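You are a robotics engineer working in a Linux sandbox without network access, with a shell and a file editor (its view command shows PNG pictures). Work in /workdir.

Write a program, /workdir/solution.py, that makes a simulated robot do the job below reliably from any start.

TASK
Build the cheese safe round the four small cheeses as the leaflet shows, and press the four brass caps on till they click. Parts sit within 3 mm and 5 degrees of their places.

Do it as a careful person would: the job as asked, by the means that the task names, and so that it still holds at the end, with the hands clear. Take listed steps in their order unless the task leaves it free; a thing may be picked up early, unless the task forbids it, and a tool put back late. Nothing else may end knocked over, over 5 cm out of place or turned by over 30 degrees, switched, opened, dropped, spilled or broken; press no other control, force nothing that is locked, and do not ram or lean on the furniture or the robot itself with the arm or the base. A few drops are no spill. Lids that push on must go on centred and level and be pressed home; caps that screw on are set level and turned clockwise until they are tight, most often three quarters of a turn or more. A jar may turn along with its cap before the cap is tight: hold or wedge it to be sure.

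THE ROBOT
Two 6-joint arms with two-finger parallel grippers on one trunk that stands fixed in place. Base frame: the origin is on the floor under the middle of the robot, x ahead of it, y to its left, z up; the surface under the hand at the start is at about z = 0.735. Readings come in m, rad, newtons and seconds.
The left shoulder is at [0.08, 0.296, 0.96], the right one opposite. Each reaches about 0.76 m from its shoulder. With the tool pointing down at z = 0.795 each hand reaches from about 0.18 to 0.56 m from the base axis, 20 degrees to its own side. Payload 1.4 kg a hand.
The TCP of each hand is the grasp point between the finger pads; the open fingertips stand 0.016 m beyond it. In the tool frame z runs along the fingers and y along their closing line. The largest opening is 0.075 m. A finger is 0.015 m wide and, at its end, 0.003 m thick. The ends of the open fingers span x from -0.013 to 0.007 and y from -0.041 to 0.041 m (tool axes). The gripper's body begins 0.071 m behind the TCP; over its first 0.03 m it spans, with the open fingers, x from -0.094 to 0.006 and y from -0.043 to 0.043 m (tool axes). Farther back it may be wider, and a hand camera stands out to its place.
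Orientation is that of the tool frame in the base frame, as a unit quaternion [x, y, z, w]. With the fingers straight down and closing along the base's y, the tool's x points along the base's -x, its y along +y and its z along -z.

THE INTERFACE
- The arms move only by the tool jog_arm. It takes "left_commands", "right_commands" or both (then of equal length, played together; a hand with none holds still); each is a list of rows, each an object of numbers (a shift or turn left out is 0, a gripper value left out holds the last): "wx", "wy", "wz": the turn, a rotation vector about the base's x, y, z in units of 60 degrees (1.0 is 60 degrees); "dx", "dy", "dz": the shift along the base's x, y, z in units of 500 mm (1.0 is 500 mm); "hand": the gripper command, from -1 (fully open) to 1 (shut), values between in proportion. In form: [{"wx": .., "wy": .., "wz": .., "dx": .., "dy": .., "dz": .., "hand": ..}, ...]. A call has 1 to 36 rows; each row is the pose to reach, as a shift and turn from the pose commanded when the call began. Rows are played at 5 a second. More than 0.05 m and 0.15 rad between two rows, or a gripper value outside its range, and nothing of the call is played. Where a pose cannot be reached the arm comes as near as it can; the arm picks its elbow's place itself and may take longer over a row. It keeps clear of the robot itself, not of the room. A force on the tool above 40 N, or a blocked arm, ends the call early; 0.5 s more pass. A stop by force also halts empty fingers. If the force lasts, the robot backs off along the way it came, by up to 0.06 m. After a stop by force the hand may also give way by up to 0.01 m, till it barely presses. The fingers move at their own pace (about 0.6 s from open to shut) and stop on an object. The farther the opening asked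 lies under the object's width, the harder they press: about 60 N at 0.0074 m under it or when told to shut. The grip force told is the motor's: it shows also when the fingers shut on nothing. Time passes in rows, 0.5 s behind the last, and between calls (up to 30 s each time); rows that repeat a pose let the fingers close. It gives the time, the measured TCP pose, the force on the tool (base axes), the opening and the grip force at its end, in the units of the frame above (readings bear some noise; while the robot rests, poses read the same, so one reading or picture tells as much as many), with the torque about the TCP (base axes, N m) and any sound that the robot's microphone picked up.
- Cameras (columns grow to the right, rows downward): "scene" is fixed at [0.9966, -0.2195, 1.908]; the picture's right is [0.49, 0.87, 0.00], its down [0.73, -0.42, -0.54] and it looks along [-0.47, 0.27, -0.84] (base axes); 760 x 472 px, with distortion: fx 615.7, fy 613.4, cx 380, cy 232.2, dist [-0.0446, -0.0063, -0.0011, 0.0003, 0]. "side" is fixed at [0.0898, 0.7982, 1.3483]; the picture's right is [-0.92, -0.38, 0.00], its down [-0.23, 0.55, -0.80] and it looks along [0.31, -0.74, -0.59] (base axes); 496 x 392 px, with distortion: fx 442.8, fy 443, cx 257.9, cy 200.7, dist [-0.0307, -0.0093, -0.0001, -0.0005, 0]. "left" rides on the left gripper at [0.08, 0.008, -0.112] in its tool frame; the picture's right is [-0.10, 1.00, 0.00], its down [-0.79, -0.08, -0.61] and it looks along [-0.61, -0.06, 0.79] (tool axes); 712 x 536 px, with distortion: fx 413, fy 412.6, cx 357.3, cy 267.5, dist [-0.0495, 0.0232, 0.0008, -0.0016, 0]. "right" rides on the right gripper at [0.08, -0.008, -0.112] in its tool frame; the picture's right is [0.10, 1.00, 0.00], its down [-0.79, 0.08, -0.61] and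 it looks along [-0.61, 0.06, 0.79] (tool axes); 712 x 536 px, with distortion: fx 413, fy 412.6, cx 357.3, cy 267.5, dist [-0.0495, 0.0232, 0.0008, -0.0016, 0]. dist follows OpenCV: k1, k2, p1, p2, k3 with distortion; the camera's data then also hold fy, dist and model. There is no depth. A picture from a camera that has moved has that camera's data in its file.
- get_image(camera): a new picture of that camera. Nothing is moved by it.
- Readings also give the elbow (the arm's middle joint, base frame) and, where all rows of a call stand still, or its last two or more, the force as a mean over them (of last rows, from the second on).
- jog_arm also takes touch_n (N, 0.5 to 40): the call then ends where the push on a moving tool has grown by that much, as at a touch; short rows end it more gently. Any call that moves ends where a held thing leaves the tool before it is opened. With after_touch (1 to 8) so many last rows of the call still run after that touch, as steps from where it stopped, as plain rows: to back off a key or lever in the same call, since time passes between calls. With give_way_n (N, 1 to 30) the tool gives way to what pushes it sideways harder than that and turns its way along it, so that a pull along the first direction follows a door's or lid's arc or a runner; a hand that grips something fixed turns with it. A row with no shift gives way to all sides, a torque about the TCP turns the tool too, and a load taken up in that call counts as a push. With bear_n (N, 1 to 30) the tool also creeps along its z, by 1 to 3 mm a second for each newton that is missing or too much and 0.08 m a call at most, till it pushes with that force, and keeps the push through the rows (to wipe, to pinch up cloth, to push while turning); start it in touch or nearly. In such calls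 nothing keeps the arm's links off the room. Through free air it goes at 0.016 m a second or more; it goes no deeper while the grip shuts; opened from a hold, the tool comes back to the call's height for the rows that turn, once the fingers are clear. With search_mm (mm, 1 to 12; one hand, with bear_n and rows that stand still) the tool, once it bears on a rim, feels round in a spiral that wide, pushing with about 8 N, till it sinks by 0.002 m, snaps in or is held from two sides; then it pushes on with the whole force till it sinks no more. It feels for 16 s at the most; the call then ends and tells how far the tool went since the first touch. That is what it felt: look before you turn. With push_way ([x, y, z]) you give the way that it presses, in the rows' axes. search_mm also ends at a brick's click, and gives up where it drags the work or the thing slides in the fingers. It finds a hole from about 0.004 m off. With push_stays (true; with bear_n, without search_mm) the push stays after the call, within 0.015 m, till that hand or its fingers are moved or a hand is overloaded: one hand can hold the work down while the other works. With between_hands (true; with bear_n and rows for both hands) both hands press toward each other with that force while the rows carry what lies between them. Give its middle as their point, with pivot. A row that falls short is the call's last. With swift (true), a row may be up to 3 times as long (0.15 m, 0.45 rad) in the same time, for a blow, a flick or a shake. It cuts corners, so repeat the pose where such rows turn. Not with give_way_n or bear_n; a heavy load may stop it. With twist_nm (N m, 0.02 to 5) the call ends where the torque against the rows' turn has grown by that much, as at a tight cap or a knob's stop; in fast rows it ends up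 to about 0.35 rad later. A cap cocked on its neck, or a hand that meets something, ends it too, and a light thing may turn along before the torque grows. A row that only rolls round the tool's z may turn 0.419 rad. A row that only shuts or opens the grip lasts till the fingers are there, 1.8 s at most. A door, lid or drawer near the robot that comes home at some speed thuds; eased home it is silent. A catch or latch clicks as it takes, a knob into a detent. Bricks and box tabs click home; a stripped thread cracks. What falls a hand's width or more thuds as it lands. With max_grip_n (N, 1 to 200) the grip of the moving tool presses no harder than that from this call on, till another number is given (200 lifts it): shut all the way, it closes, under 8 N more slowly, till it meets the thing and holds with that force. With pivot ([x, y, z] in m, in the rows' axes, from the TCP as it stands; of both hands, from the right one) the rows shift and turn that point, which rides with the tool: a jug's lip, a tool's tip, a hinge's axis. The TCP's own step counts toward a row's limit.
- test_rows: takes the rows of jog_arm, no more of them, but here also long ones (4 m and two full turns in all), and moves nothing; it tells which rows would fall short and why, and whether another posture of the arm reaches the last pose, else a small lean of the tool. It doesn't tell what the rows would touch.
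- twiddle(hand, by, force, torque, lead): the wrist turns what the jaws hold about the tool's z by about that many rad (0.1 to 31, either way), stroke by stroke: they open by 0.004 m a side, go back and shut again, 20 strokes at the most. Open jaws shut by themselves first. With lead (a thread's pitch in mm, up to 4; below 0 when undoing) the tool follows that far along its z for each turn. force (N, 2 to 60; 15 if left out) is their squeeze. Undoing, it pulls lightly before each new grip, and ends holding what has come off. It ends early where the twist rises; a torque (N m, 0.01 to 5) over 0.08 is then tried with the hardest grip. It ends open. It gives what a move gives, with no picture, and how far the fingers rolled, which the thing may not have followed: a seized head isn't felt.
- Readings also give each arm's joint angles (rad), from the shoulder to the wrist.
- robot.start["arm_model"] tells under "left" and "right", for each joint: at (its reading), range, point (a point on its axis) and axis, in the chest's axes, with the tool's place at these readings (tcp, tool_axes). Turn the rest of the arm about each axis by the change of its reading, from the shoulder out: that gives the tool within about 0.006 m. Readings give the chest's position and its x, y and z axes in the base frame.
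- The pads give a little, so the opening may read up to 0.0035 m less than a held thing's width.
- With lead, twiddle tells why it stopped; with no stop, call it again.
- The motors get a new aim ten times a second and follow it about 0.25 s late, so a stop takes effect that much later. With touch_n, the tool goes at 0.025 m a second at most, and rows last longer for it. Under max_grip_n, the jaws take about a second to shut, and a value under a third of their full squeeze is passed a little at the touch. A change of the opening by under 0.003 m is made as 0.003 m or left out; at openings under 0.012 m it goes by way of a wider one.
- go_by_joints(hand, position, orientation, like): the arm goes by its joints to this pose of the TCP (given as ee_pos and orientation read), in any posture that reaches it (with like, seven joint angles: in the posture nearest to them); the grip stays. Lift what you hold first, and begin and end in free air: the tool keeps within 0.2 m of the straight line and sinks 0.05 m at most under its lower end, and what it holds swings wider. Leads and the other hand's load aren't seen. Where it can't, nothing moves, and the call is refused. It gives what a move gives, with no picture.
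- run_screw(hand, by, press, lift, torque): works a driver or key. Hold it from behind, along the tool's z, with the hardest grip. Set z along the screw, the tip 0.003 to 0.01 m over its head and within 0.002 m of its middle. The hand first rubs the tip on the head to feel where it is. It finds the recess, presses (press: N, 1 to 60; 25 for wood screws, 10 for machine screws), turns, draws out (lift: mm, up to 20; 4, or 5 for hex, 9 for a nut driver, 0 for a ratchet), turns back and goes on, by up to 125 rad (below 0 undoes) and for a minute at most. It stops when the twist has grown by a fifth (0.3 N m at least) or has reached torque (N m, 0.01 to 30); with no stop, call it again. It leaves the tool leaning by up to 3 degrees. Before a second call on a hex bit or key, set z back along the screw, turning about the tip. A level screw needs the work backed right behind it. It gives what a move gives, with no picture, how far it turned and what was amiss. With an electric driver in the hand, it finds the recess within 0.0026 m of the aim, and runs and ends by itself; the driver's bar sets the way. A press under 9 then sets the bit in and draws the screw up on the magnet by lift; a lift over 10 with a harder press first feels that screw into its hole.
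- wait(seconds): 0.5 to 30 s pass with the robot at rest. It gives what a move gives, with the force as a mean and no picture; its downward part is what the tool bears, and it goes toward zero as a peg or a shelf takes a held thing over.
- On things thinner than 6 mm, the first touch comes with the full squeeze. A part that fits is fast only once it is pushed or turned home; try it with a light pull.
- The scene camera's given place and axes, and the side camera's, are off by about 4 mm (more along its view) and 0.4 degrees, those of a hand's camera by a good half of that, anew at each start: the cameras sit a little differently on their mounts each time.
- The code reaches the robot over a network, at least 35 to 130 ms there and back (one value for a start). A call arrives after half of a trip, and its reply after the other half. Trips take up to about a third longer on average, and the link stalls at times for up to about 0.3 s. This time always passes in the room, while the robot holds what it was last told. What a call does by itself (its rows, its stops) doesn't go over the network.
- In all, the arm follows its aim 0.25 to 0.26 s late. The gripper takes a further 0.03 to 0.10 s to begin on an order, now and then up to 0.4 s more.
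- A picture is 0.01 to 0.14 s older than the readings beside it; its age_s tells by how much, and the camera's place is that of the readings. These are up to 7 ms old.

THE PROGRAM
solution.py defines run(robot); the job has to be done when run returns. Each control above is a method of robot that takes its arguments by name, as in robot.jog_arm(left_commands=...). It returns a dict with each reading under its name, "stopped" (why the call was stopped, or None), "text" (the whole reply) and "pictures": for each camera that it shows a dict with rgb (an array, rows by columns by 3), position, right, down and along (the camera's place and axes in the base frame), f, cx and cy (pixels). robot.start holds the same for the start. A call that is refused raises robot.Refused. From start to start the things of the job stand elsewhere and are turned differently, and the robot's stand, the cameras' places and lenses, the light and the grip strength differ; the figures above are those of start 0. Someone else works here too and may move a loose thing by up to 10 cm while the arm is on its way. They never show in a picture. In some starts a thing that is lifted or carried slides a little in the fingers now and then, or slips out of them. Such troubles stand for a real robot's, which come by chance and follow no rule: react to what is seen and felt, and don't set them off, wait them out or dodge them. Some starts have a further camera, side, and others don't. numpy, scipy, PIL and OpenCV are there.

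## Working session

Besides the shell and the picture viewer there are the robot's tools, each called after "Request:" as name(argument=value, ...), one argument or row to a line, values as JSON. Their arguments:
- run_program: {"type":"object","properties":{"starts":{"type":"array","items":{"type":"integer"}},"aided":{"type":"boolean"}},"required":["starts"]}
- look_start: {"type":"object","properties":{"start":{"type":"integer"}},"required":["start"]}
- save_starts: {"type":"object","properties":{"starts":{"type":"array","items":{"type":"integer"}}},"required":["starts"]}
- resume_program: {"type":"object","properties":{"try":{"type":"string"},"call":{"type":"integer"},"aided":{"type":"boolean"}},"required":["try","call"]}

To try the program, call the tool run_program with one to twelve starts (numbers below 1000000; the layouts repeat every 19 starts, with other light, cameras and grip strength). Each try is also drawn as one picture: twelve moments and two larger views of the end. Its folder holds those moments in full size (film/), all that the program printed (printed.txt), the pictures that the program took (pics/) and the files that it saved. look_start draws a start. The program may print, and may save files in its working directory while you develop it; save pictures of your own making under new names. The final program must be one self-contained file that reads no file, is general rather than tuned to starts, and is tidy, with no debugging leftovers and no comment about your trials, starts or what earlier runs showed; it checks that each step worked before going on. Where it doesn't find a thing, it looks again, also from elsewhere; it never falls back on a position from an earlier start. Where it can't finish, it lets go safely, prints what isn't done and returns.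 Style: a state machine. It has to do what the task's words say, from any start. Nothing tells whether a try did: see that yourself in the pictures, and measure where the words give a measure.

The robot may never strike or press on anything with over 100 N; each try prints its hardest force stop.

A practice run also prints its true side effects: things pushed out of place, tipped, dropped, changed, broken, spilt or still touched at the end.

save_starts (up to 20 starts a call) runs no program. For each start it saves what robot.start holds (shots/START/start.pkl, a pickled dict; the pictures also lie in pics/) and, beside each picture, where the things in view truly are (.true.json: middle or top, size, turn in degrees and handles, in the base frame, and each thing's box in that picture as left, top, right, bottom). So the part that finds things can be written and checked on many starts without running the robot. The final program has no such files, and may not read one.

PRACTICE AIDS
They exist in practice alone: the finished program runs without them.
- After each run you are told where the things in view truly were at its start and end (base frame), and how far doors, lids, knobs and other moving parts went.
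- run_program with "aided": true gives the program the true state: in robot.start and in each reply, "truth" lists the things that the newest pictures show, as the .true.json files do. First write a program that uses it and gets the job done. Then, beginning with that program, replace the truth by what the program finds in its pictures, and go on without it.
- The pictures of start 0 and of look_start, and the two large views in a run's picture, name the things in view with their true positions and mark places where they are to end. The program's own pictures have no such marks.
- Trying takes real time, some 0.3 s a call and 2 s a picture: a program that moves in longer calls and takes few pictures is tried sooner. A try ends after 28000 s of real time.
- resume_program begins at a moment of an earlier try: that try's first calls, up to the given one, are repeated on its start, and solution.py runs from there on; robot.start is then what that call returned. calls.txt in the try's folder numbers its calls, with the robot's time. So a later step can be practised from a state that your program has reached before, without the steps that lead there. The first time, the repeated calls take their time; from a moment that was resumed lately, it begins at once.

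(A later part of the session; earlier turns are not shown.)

Request:
run_program(
  starts=[0,19],
  aided=true,
)

```text
start 0: the program ran to its end; ended at 172 s after 108 calls; force stops 1, the hardest at 40 N; side effects: none; picture: runs/017_start0/film.png
truly, at the start (base frame, m): marble base middle [0.436, 0.126, 0.749], turned -87.0 degrees; grooved post middle [0.52, 0.434, 0.815], turned -74.0 degrees; grooved post middle [0.534, 0.384, 0.815], turned -74.0 degrees; grooved post middle [0.549, 0.334, 0.815], turned -74.0 degrees; grooved post middle [0.563, 0.285, 0.815], turned -74.0 degrees; slatted rack middle [0.519, -0.046, 0.759], turned 92.0 degrees; small round cheese middle [0.248, 0.254, 0.753], turned -24.0 degrees; small round cheese middle [0.248, 0.171, 0.752], turned 14.0 degrees; small round cheese middle [0.29, 0.104, 0.756], turned 52.0 degrees; small round cheese middle [0.279, 0.021, 0.756], turned 78.0 degrees; mesh panel middle [0.283, 0.387, 0.794], turned -90.0 degrees; mesh panel middle [0.333, 0.387, 0.794], turned -90.0 degrees; mesh panel middle [0.383, 0.387, 0.794], turned -90.0 degrees; mesh panel middle [0.433, 0.387, 0.794], turned -90.0 degrees; green roof middle [0.335, -0.116, 0.759], turned -97.0 degrees; brass acorn cap middle [0.529, -0.157, 0.744], turned 120.0 degrees
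truly, at the end (base frame, m): marble base middle [0.437, 0.126, 0.749], turned -87.0 degrees; grooved post middle [0.52, 0.434, 0.815], turned -74.0 degrees; grooved post middle [0.534, 0.384, 0.815], turned -74.0 degrees; grooved post middle [0.549, 0.334, 0.815], turned -74.0 degrees; grooved post middle [0.563, 0.285, 0.815], turned -74.0 degrees; slatted rack middle [0.519, -0.046, 0.759], turned 92.0 degrees; small round cheese middle [0.248, 0.254, 0.753], turned -24.0 degrees; small round cheese middle [0.248, 0.171, 0.752], turned 14.0 degrees; small round cheese middle [0.29, 0.104, 0.756], turned 52.0 degrees; small round cheese middle [0.279, 0.021, 0.756], turned 78.0 degrees; mesh panel middle [0.283, 0.387, 0.794], turned -90.0 degrees; mesh panel middle [0.333, 0.387, 0.794], turned -90.0 degrees; mesh panel middle [0.383, 0.387, 0.794], turned -90.0 degrees; mesh panel middle [0.433, 0.387, 0.794], turned -90.0 degrees; green roof middle [0.335, -0.116, 0.759], turned -97.0 degrees; brass acorn cap middle [0.529, -0.157, 0.744], turned 120.0 degrees

start 19: the program ran to its end; ended at 207 s after 112 calls; force stops 0; side effects: none; picture: runs/017_start19/film.png
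truly, at the start (base frame, m): marble base middle [0.436, 0.126, 0.749], turned -87.0 degrees; grooved post middle [0.52, 0.434, 0.815], turned -74.0 degrees; grooved post middle [0.534, 0.384, 0.815], turned -74.0 degrees; grooved post middle [0.549, 0.334, 0.815], turned -74.0 degrees; grooved post middle [0.563, 0.285, 0.815], turned -74.0 degrees; slatted rack middle [0.519, -0.046, 0.759], turned 92.0 degrees; small round cheese middle [0.248, 0.254, 0.753], turned -24.0 degrees; small round cheese middle [0.248, 0.171, 0.752], turned 14.0 degrees; small round cheese middle [0.29, 0.104, 0.756], turned 52.0 degrees; small round cheese middle [0.279, 0.021, 0.756], turned 78.0 degrees; mesh panel middle [0.283, 0.387, 0.794], turned -90.0 degrees; mesh panel middle [0.333, 0.387, 0.794], turned -90.0 degrees; mesh panel middle [0.383, 0.387, 0.794], turned -90.0 degrees; mesh panel middle [0.433, 0.387, 0.794], turned -90.0 degrees; green roof middle [0.335, -0.116, 0.759], turned -97.0 degrees; brass acorn cap middle [0.529, -0.157, 0.744], turned 120.0 degrees
truly, at the end (base frame, m): marble base middle [0.436, 0.126, 0.749], turned -87.0 degrees; grooved post middle [0.52, 0.434, 0.815], turned -74.0 degrees; grooved post middle [0.534, 0.384, 0.815], turned -74.0 degrees; grooved post middle [0.549, 0.334, 0.815], turned -74.0 degrees; grooved post middle [0.563, 0.285, 0.815], turned -74.0 degrees; slatted rack middle [0.519, -0.046, 0.759], turned 92.0 degrees; small round cheese middle [0.248, 0.254, 0.753], turned -24.0 degrees; small round cheese middle [0.248, 0.171, 0.752], turned 14.0 degrees; small round cheese middle [0.29, 0.104, 0.756], turned 52.0 degrees; small round cheese middle [0.279, 0.021, 0.756], turned 78.0 degrees; mesh panel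 middle [0.283, 0.387, 0.794], turned -90.0 degrees; mesh panel middle [0.333, 0.387, 0.794], turned -90.0 degrees; mesh panel middle [0.383, 0.387, 0.794], turned -90.0 degrees; mesh panel middle [0.433, 0.387, 0.794], turned -90.0 degrees; green roof middle [0.335, -0.116, 0.759], turned -97.0 degrees; brass acorn cap middle [0.529, -0.157, 0.744], turned 120.0 degrees
```

```bash
cd /workdir; ls -la --time-style=full-iso runs/017*/log.txt runs/017*/s0001.pkl; tail -30 runs/017_start0/log.txt | sed 's/  */ /g' | cut -c1-140
```

```text
-rw-r--r-- 1 agent agent    5295 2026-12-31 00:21:13.635072650 +0000 runs/017_start0/log.txt
-rw-r--r-- 1 agent agent 1056721 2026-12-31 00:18:19.452033769 +0000 runs/017_start0/s0001.pkl
-rw-r--r-- 1 agent agent    5332 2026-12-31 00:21:40.719073792 +0000 runs/017_start19/log.txt
-rw-r--r-- 1 agent agent 1073562 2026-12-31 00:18:20.494920375 +0000 runs/017_start19/s0001.pkl
[50] 10 [ -7.29 -38.47 157.3 17.31 8.31 55.92] 234 0.94 [-0.56 -0.64 0.43 -0.09 0.2 -0.09] 81
[52] 11 [-53.72 12.31 144.51 -4.13 -52.2 -14.75] 233 0.95 [-0.88 -0.49 0.88 -0.02 0.07 0.2 ] 84
[54] 11 [-53.72 12.31 144.51 -4.13 -52.2 -14.75] 233 0.95 [-0.11 -0.54 0.17 -0.05 0.04 0.08] 86
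[56] 12 [-50.26 10.51 144.92 -3.07 -45.83 -20.88] 235 0.96 [ 1.62 -1.17 0.3 0.02 0.01 -0.14] 88
[58] 12 [-50.15 10.47 144.96 -3.12 -45.82 -20.82] 235 0.94 [-0.43 -0.36 0.36 0.02 0.09 0.07] 89
[60] 13 [-50.19 10.2 146.04 -4.78 -45.37 -18.22] 232 0.95 [-0.36 -0.43 0.23 -0.02 0.12 0.03] 91
[62] 13 [-50.2 10.19 146.01 -4.69 -45.37 -18.27] 232 0.95 [-0.18 -0.47 0.17 -0.05 0.08 0.05] 93
[64] 14 [-50.21 10.17 146.05 -4.72 -45.37 -18.27] 232 0.95 [-0.27 -0.56 0.16 -0.04 0.07 0.04] 95
[66] 14 [-50.2 10.18 146.09 -4.8 -45.38 -18.25] 232 0.94 [-0.1 -0.42 0.12 -0.02 0.04 0.02] 97
[67] stopped on the way: stopped in row 9 (left hand): the force on the tool passed its limit at 40 N (the readings are from after the stop)
[69] 16 [-41.43 48.43 60.52 80.39 -31.83 4.31] 250 0.99 [-1.5 1.07 0.49 -0.01 0.16 0.02] 105
[71] 16 [-41.41 49.35 59.87 81.32 -31.31 3.73] 255 1.0 [-0.05 -0.19 0.5 -0.17 0.03 -0.03] 107
[74] 17 [-39.98 20.53 93.4 70.73 -6.86 54.27] 264 0.98 [ 1.14 -0.37 -0.06 -0.14 -0.09 0.01] 112
[76] 17 [-39.66 20.31 93.67 69.89 -6.57 54.56] 262 0.98 [ 1.15 -0.9 0.02 -0.13 0.11 -0.16] 114
[78] 18 [-60.22 7.68 141.91 14.29 -29.59 52.31] 198 0.98 [ 1.38 0.44 0.29 -0.01 -0.15 0.11] 117
[80] 18 [-60.12 7.68 141.79 14.08 -29.81 52.48] 199 0.98 [ 0.77 -0.08 -0.31 -0.08 -0.04 0.03] 119
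[82] 19 [-50.79 9.4 121.87 34.68 -34.71 -71.82] 288 0.98 [ 2.59 0.12 -0.11 -0.02 -0.07 -0.12] 126
[84] 19 [-50.91 9.67 122.07 34.77 -34.5 -71.79] 288 0.99 [-2.02 1.71 0.44 0.06 0.14 0.4 ] 128
[86] 20 [-27.38 48.82 65.4 72.12 3.19 -33.09] 222 0.97 [ 0.66 -1.05 -0.46 -0.09 -0. 0.06] 132
[88] 20 [-27.28 49.82 64.8 72.69 3.85 -32.35] 194 0.98 [-0.2 0.3 0.46 0.05 0.06 0.12] 134
[90] 21 [-24.16 14.61 129.69 1.29 -14.12 -25.32] 174 0.94 [-0.51 0.54 -0.27 0.02 0.26 0.15] 138
[92] 21 [-23.72 14.61 129.59 1.72 -14.17 -25.01] 173 0.92 [ 1.84 -0.32 0.19 0.02 0.12 -0.18] 140
[94] 22 [-56.26 27.01 114.41 26.29 -42.39 -25.37] 240 0.97 [ 0.68 1.03 0.15 0.04 -0.11 0.19] 143
[96] 22 [-56.62 27.21 114.2 26.41 -42.94 -24.98] 240 0.97 [-1.45 1.6 -0.14 0.04 -0.01 0.4 ] 146
[98] 23 [ -30.49 -25.34 166.9 -6.9 1.11 -107.01] 275 0.98 [ 0.37 -1.26 -0.37 -0.39 0.05 0.09] 151
[100] 23 [ -30.72 -25.8 167.52 -7.6 1.31 -107.59] 274 0.98 [-0.93 0.29 -0.02 -0.23 0.12 0.28] 153
[102] 24 [-34.52 8.06 148.09 -19.43 -10.61 36.09] 225 0.94 [-0.51 0.32 -0.64 -0.04 0.03 0.14] 160
[104] 24 [-34.61 7.93 147.92 -19.37 -10.71 36.39] 222 0.93 [-0.96 0.95 -0.1 0.04 -0.05 0.3 ] 162
[106] 25 [ 7.5 32.3 88.27 59.38 33.5 -31.75] 201 0.97 [-0.36 0.84 0.25 0.08 0.06 0.16] 167
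[108] 25 [ 7.49 33.02 87.8 60.38 33.78 -31.89] 207 0.94 [-0.55 0.58 0.35 0.1 0.07 0.13] 169
```

View /workdir/runs/017_start0/film.png

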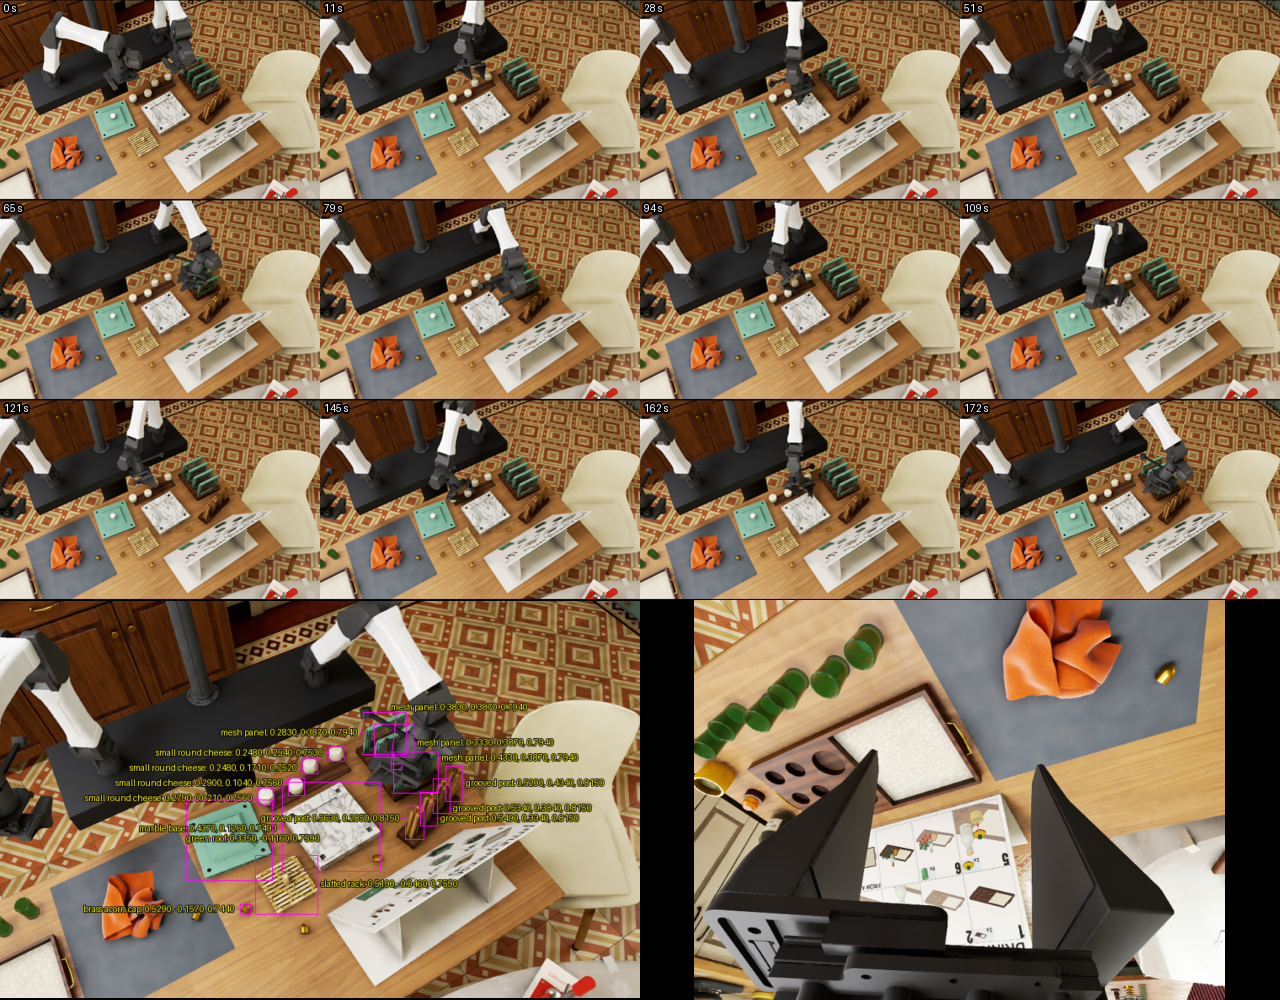

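```bash
cd /workdir; wc -l src/* dev/*.py; cat src/00_head* src/10_math* src/20_solids* src/25_parts*
```

```text
    15 src/00_head.py
    99 src/10_math.py
   167 src/20_solids.py
    92 src/25_parts.py
    46 src/26_hand.py
    63 src/30_camera.py
   105 src/40_fit.py
   197 src/50_belief.py
   250 src/60_arm.py
   158 src/70_cell.py
    86 src/75_plan.py
   189 src/80_build.py
    55 dev/armfit.py
    14 dev/calib.py
    33 dev/fake.py
    40 dev/feas.py
    66 dev/fingerfit.py
    45 dev/fit0.py
    22 dev/geom.py
    19 dev/kin_check.py
    75 dev/lib0.py
    16 dev/load.py
     9 dev/ortho.py
    43 dev/partfit.py
    10 dev/plot.py
    97 dev/rig.py
     9 dev/sheet.py
     9 dev/show.py
     5 dev/t.py
     3 dev/t2.py
    18 dev/tmpmodels.py
    18 dev/truth.py
    13 dev/zoom.py
  2086 total
"""Build the little cheese safe: rack, cheeses, posts, panels, roof and caps, in the leaflet's order."""
import functools
import itertools

import cv2
import numpy as np
from scipy.spatial import ConvexHull
from scipy.spatial.transform import Rotation

MM = 0.001
DEG = np.pi / 180
UP = np.array([0.0, 0.0, 1.0])
SIDES = ("left", "right")
TABLE = 0.735


# ---------------------------------------------------------------- rigid motions
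# A pose is a 4 x 4 matrix. A small change of one is six numbers: a shift, then a turn.

def unit(v):
    v = np.asarray(v, float)
    return v / (np.linalg.norm(v, axis=-1, keepdims=True) + 1e-12)


def rot(v):
    return cv2.Rodrigues(np.asarray(v, float))[0]


def rotvec(R):
    return Rotation.from_matrix(R).as_rotvec()


def turn_about(axis, angle):
    """The turn about the x, y or z axis; for many angles, many turns."""
    i, j = (axis + 1) % 3, (axis + 2) % 3
    R = np.zeros(np.shape(angle) + (3, 3))
    R[..., axis, axis], R[..., i, i], R[..., j, j] = 1, np.cos(angle), np.cos(angle)
    R[..., j, i], R[..., i, j] = np.sin(angle), -np.sin(angle)
    return R


rx, ry, rz = (functools.partial(turn_about, axis) for axis in range(3))


def pose(R=None, p=(0, 0, 0)):
    R, p = np.eye(3) if R is None else R, np.asarray(p, float)
    T = np.zeros(np.broadcast_shapes(R.shape[:-2], p.shape[:-1]) + (4, 4))
    T[..., :3, :3], T[..., :3, 3], T[..., 3, 3] = R, p, 1
    return T


def shift(x, y, z):
    return pose(None, (x, y, z))


def moved(T, d):
    return pose(T[..., :3, :3], T[..., :3, 3] + d)


def inv(T):
    R = np.swapaxes(T[..., :3, :3], -1, -2)
    return pose(R, -(R @ T[..., :3, 3:])[..., 0])


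def apply(T, P):
    return np.asarray(P) @ np.swapaxes(T[..., :3, :3], -1, -2) + (T[:3, 3] if T.ndim == 2 else T[..., None, :3, 3])


def step_pose(d):
    return pose(rot(d[3:]), d[:3])


def pose_step(T):
    return np.r_[T[:3, 3], rotvec(T[:3, :3])]


def between(A, B, share):
    """The pose that share of the straight way from A to B."""
    turn = rot(rotvec(B[:3, :3] @ A[:3, :3].T) * share)
    return pose(turn @ A[:3, :3], A[:3, 3] + (B[:3, 3] - A[:3, 3]) * share)


def apart(A, B):
    """Distance and angle between two poses."""
    d = pose_step(inv(A) @ B)
    return np.linalg.norm(d[:3]), np.linalg.norm(d[3:])


def adjoint(T):
    """Carries a small change from the axes of T into the axes that T is given in."""
    R, (x, y, z) = T[:3, :3], T[:3, 3]
    A = np.zeros((6, 6))
    A[:3, :3] = A[3:, 3:] = R
    A[:3, 3:] = np.array([[0, -z, y], [z, 0, -x], [-y, x, 0]]) @ R
    return A


def spread(shifts, turns):
    """Covariance of a pose from its standard deviations in mm and degrees."""
    return np.diag(np.r_[np.ones(3) * shifts * MM, np.ones(3) * turns * DEG] ** 2)


def heading(v):
    return np.arctan2(v[..., 1], v[..., 0])


def wrap(a, period=2 * np.pi):
    return (a + period / 2) % period - period / 2


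def lean(T):
    """Angle between the z axis of a pose and the vertical."""
    return np.arccos(np.clip(T[..., 2, 2], -1, 1))


# ---------------------------------------------------------------- solids and edges

class Solid:
    """A convex body, kept as its corners and the planes of its faces."""

    def __init__(self, corners):
        self.corners = np.asarray(corners, float)
        planes = np.unique(np.round(ConvexHull(self.corners).equations, 6), axis=0)
        self.normals, self.offsets = planes[:, :3], planes[:, 3]
        self.middle = (self.corners.min(0) + self.corners.max(0)) / 2
        self.radius = np.linalg.norm(self.corners - self.middle, axis=1).max()

    def gap(self, P):
        """How far points lie outside (never more than truly); negative inside."""
        return (P @ self.normals.T + self.offsets).max(-1)

    def hides(self, eye, P, margin):
        """Which points have this body, grown by margin, between them and the eye."""
        start = self.normals @ eye + self.offsets - margin
        rate = (P - eye) @ self.normals.T
        t = -start / np.where(np.abs(rate) < 1e-12, 1e-12, rate)
        enter = np.where(rate < 0, t, 0).max(1)
        return enter < np.minimum(np.where(rate >= 0, t, 1).min(1), 1)


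def box(x, y, z):
    """A block from three ranges in mm; a single number is a half width about zero."""
    ranges = [(-v, v) if np.isscalar(v) else v for v in (x, y, z)]
    return Solid(np.array(list(itertools.product(*ranges))) * MM)


def drum(*rings, at=(0, 0), sides=12):
    """A turned body from (radius, height) pairs in mm."""
    a = np.arange(sides) * 2 * np.pi / sides
    return Solid(np.array([(at[0] + r * np.cos(t), at[1] + r * np.sin(t), z) for r, z in rings for t in a]) * MM)


# An edge sample is one row: its place, the edge's direction, the way into the face that it bounds,
# that face's normal (zero for an outline that is seen from all round) and the cue that it shows in.
AT, ALONG, INWARD, FACING, CUE = slice(0, 3), slice(3, 6), slice(6, 9), slice(9, 12), 12
WHITE, GREEN, LIGHT, BRASS, DARK, ANY = range(6)


def samples(P, along, inward, facing, cue):
    P = np.atleast_2d(P)
    parts = [np.broadcast_to(v, P.shape) for v in (P, unit(along), unit(inward), facing)]
    return np.c_[np.hstack(parts), np.full(len(P), cue)]


def line(a, b, inward, facing, cue, pitch=5.0):
    """Samples along a straight edge, given in mm."""
    a, b = np.array(a, float), np.array(b, float)
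    length = np.linalg.norm(b - a)
    end = min(0.25, 2.0 / length)
    t = np.linspace(end, 1 - end, max(2, int(length / pitch)))[:, None]
    return samples((a + (b - a) * t) * MM, b - a, inward, facing, cue)


CORNERS = np.array([(1, 1), (-1, 1), (-1, -1), (1, -1)])


def oblong(half_x, half_y, z, cue, at=(0, 0), hole=False, pitch=5.0):
    """Samples round a level rectangle that faces up, or round a hole in such a face."""
    K = np.c_[CORNERS * (half_x, half_y) + at, np.full(4, z)]
    return np.vstack([line(a, b, np.cross(UP, b - a) * (-1 if hole else 1), UP, cue, pitch)
                      for a, b in zip(K, np.roll(K, -1, 0))])


def circle(radius, z, cue, at=(0, 0), hole=False, count=16, facing=UP):
    a = (np.arange(count) + 0.5) * 2 * np.pi / count
    out = np.c_[np.cos(a), np.sin(a), 0 * a]
    return samples((out * radius + (*at, z)) * MM, np.cross(UP, out), out if hole else -out, facing, cue)



def rim(solid, eye, cue, pitch=4.0):
    """Samples along the outline that a convex body shows to an eye."""
    view = unit(solid.middle - eye)
    across = unit(np.cross(view, np.eye(3)[np.abs(view).argmin()]))
    rays = solid.corners - eye
    flat = rays @ np.c_[across, np.cross(view, across)] / np.maximum(rays @ view, 1e-3)[:, None]
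    K = solid.corners[cv2.convexHull((flat * 1000).astype(np.float32), returnPoints=False).ravel()]
    sides = np.roll(K, -1, 0) - K
    ends = np.r_[0, np.cumsum(np.linalg.norm(sides, axis=1))]
    s = np.linspace(0, ends[-1], max(24, int(ends[-1] / (pitch * MM))), endpoint=False) + 0.7 * MM
    k = np.minimum(np.searchsorted(ends, s, side="right") - 1, len(K) - 1)
    P = K[k] + unit(sides[k]) * (s - ends[k])[:, None]
    return samples(P, sides[k], solid.middle - P, (0, 0, 0), cue)


class Shape:
    """A part's look: solids that take up room and hide things, fixed edges, and bodies seen by their outline."""

    def __init__(self, solids, edges=(), rims=()):
        self.solids, self.rims = solids, rims
        self.edges = np.vstack([np.zeros((0, 13)), *edges])
        corners = np.vstack([s.corners for s in solids])
        self.low, self.high = corners.min(0), corners.max(0)
        self.middle, self.radius = (self.low + self.high) / 2, np.linalg.norm(self.high - self.low) / 2

    def hides(self, eye, P, margin):
        return np.any([s.hides(eye, P, margin) for s in self.solids], 0)

    def seen_from(self, eye):
        """The edges that an eye, given in the part's axes, could see if nothing else were there."""
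        facing = self.edges[:, FACING]
        front = ((unit(eye - self.edges[:, AT]) * facing).sum(1) > 0.12) | ~facing.any(1)
        found = [self.edges[front]]
        for solid, cue in self.rims:
            E = rim(solid, eye, cue)
            behind = eye + (E[:, AT] - 0.5 * MM * E[:, INWARD] - eye) * 3
            twins = [s.hides(eye, behind, 0) for s, c in self.rims if c == cue and s is not solid]
            found.append(E[~np.any(twins, 0)] if twins else E)
        E = np.vstack(found)
        return E[~self.hides(eye, E[:, AT], -0.3 * MM)]

    def gap(self, P, far):
        """How far points lie outside; beyond far, a rough answer is enough."""
        gap = np.linalg.norm(np.maximum(np.maximum(self.low - P, P - self.high), 0), axis=-1)
        near = gap < far
        if near.any():
            exact = np.min([s.gap(P[near]) for s in self.solids], 0)
            gap[near] = np.where(gap[near] > 0, np.maximum(gap[near], exact), exact)
        return gap

    def balls(self):
        """Points all over its surface, as balls of no size."""
        grids = [np.linspace(a, b, int((b - a) / 0.012) + 2) for a, b in zip(self.low, self.high)]
        P = np.array(list(itertools.product(*grids)))
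        gap = self.gap(P, 1)
        P = np.vstack([P[(gap < 1e-4) & (gap > -0.006)]] + [s.corners[::1 + len(s.corners) // 24] for s in self.solids])
        return np.c_[P, np.zeros(len(P))]


def placed(T, balls):
    P = apply(T, balls[:, :3])
    return np.concatenate([P, np.broadcast_to(balls[:, 3:], P.shape[:-1] + (1,))], -1)


def clearance(balls, obstacles, far=0.04):
    """For each set of balls, the least gap to the (pose, shape) obstacles, told up to far."""
    P, radius = balls[..., :3], balls[..., 3]
    low, high = (P - radius[..., None]).min(1), (P + radius[..., None]).max(1)
    least = np.full(len(balls), far)
    for T, shape in obstacles:
        middle, half = apply(T, shape.middle), np.abs(T[:3, :3]) @ (shape.high - shape.low) / 2 + far
        near = np.all((low < middle + half) & (high > middle - half), 1)
        if near.any():
            gap = shape.gap(apply(inv(T), P[near]), far + radius[near]) - radius[near]
            least[near] = np.minimum(least[near], gap.min(1))
    return least


def hidden(blockers, P, margin=1.5 * MM):
    """Which points, given in a camera's axes, lie behind a blocker; each comes with the camera's pose in its axes."""
    out = np.zeros(len(P), bool)
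    rays, ranges = unit(P), np.linalg.norm(P, axis=1)
    for T, shape in blockers:
        middle = apply(inv(T), shape.middle)
        nearest = rays * np.clip(rays @ middle, 0, ranges)[:, None]
        near = ~out & (np.linalg.norm(nearest - middle, axis=1) < shape.radius + margin)
        if near.any():
            short = P[near] - rays[near] * 2.5 * margin
            out[near] = shape.hides(T[:3, 3], apply(T, short), margin if shape.hides(T[:3, 3], T[None, :3, 3], margin)[0] == 0 else 0)
    return out


# ---------------------------------------------------------------- the kit
# Sizes are in mm. Each part's origin is the middle of its foot, with z up as it stands in the safe.

SOCKET, RING, RECESS, BASE_TOP, SHOULDER, POST_TOP, DECK = 70, 30, 7, 28, 15, 125, 9


def all_round(edges, turns=(0, 1, 2, 3)):
    """Edge samples repeated at quarter turns about z."""
    E = np.vstack(edges)
    return [np.c_[(E[:, :CUE].reshape(-1, 3) @ rz(k * np.pi / 2).T).reshape(-1, CUE), E[:, CUE]] for k in turns]


def base_shape():
    sockets = [oblong(6.35, 6.35, BASE_TOP, WHITE, at=SOCKET * c, hole=True, pitch=2.5) for c in CORNERS]
    return Shape([box(90, 90, (0, BASE_TOP - RECESS))]
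                 + [box(90, (56.5 * s, 90 * s), (0, BASE_TOP)) for s in (1, -1)]
                 + [box((56.5 * s, 90 * s), 90, (0, BASE_TOP)) for s in (1, -1)],
                 [oblong(90, 90, BASE_TOP, WHITE), oblong(56.5, 56.5, BASE_TOP, LIGHT, hole=True, pitch=7)] + sockets)


def rack_shape():
    slats = [line((-55, y, DECK), (55, y, DECK), (0, -1, 0), UP, LIGHT, 14) for y in np.arange(-5, 6) * 10.41 + 3.45]
    ends = [line((55.5, y - 3, DECK), (55.5, y + 3, DECK), (-1, 0, 0), UP, WHITE) for y in np.arange(-5, 6) * 10.41]
    rings = [circle(r, DECK + 1.5, BRASS, at=RING * c, hole=r < 23, count=20) for c in CORNERS for r in (21.6, 24.3)]
    peg = drum((7, DECK), (7, 47), (5, 49))
    return Shape([box(55.5, 55.5, (0, DECK)), peg], all_round(slats + ends, (0, 2)) + rings)


def cheese_shape():
    body = drum((18.5, 0), (20, 6), (20, 20), (18.5, 26), sides=20)
    return Shape([body], [circle(18.5, 26, LIGHT, count=20)], [(body, WHITE)])


def post_shape():
    out, edges = (1, 0, 0), [line((11, 11, SHOULDER), (11, 11, POST_TOP), (-1, -1, 0), (0, 0, 0), ANY, 8)]
    for s in (1, -1):
        edges += [line((11, 3.2 * s, SHOULDER), (11, 3.2 * s, POST_TOP), (0, s, 0), out, LIGHT, 8),
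                  line((11, 3.2 * s, POST_TOP), (11, 11 * s, POST_TOP), (-1, 0, 0), UP, ANY),
                  line((11, 3.2 * s, POST_TOP), (6, 3.2 * s, POST_TOP), (0, s, 0), UP, ANY),
                  line((11, 3.2 * s, SHOULDER), (11, 11 * s, SHOULDER), UP, out, ANY, 2.5)]
    pin = drum((3.9, POST_TOP), (3.9, 145.6), (1.8, 148), sides=16)
    return Shape([box(11, 11, (SHOULDER, POST_TOP)), box(6, 6, (0, SHOULDER)), pin], all_round(edges), [(pin, BRASS)])


def panel_shape():
    half, edges = 58.25, []
    for s in (1, -1):
        face = (0, s, 0)
        edges += [line((0, 6 * s, 109), (half, 6 * s, 109), (0, -s, 0), UP, LIGHT, 7),
                  line((half, 6 * s, 109), (half, 2 * s, 109), (-1, 0, 0), UP, LIGHT),
                  line((63.5, 2.5 * s, 5), (63.5, 2.5 * s, 104), (0, -s, 0), (1, 0, 0), ANY, 8),
                  line((half, 6 * s, 0), (half, 6 * s, 109), (0, -s, 0), (1, 0, 0), ANY, 8),
                  line((63.5, 2.5 * s, 5), (63.5, 2.5 * s, 104), (-1, 0, 0), face, GREEN, 10),
                  line((0, 6 * s, 0), (half, 6 * s, 0), UP, face, GREEN, 7),
                  line((0, 6 * s, 97), (46, 6 * s, 97), UP, face, GREEN, 8)]
    rails = [box(half, 6, (0, 12)), box(half, 6, (97, 109))]
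    stiles = [box((46.5 * s, half * s), 6, (0, 109)) for s in (1, -1)]
    return Shape(rails + stiles + [box(63.5, 2.5, (0, 109))], all_round(edges, (0, 2)))


def roof_shape():
    hip = Solid(np.array([(*(c * r), z) for c in CORNERS for r, z in ((55, 10), (46, 21))]) * MM)
    knob = drum((10, 31), (13, 35), (13, 44), (11.5, 47), (6, 49), sides=20)
    holes = [circle(5.1, 10, LIGHT, at=SOCKET * c, hole=True, count=12) for c in CORNERS]
    return Shape([box(86, 86, (0, 10)), hip, drum((8, 21), (8, 31)), knob],
                 [oblong(86, 86, 10, GREEN, pitch=6)] + holes, [(knob, WHITE)])


def cap_shape():
    body = drum((9, 0), (9, 15.4), (6.2, 20), (1, 24), sides=20)
    return Shape([body], [circle(4.4, 0, LIGHT, hole=True, count=10, facing=-UP)], [(body, BRASS)])


def leaflet_shape():
    """The card leans back from its lower edge, which runs along y."""
    corners = np.array([(0, 210, 5), (0, -210, 5), (149, -210, 262), (149, 210, 262)])
    card = Solid(np.vstack([corners, corners + (3, 0, -2)]) * MM)
    foot = box((0, 190), 210, (0, 3))
    whole = Solid(np.vstack([card.corners, foot.corners]) * (1, 0.5, 1))
    return Shape([card, foot, whole], [], [(card, WHITE), (foot, WHITE)])


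def slab_shape(half_x, half_y, height):
    body = box(half_x, half_y, (0, height))
    return Shape([body], [], [(body, DARK)])


SHAPES = {"base": base_shape(), "roof": roof_shape(), "panel": panel_shape(), "rack": rack_shape(), "post": post_shape(),
          "cheese": cheese_shape(), "cap": cap_shape(), "leaflet": leaflet_shape(),
          "stand": slab_shape(104, 25, 21), "holder": slab_shape(96, 75, 18), "board": slab_shape(126, 24, 8)}
```

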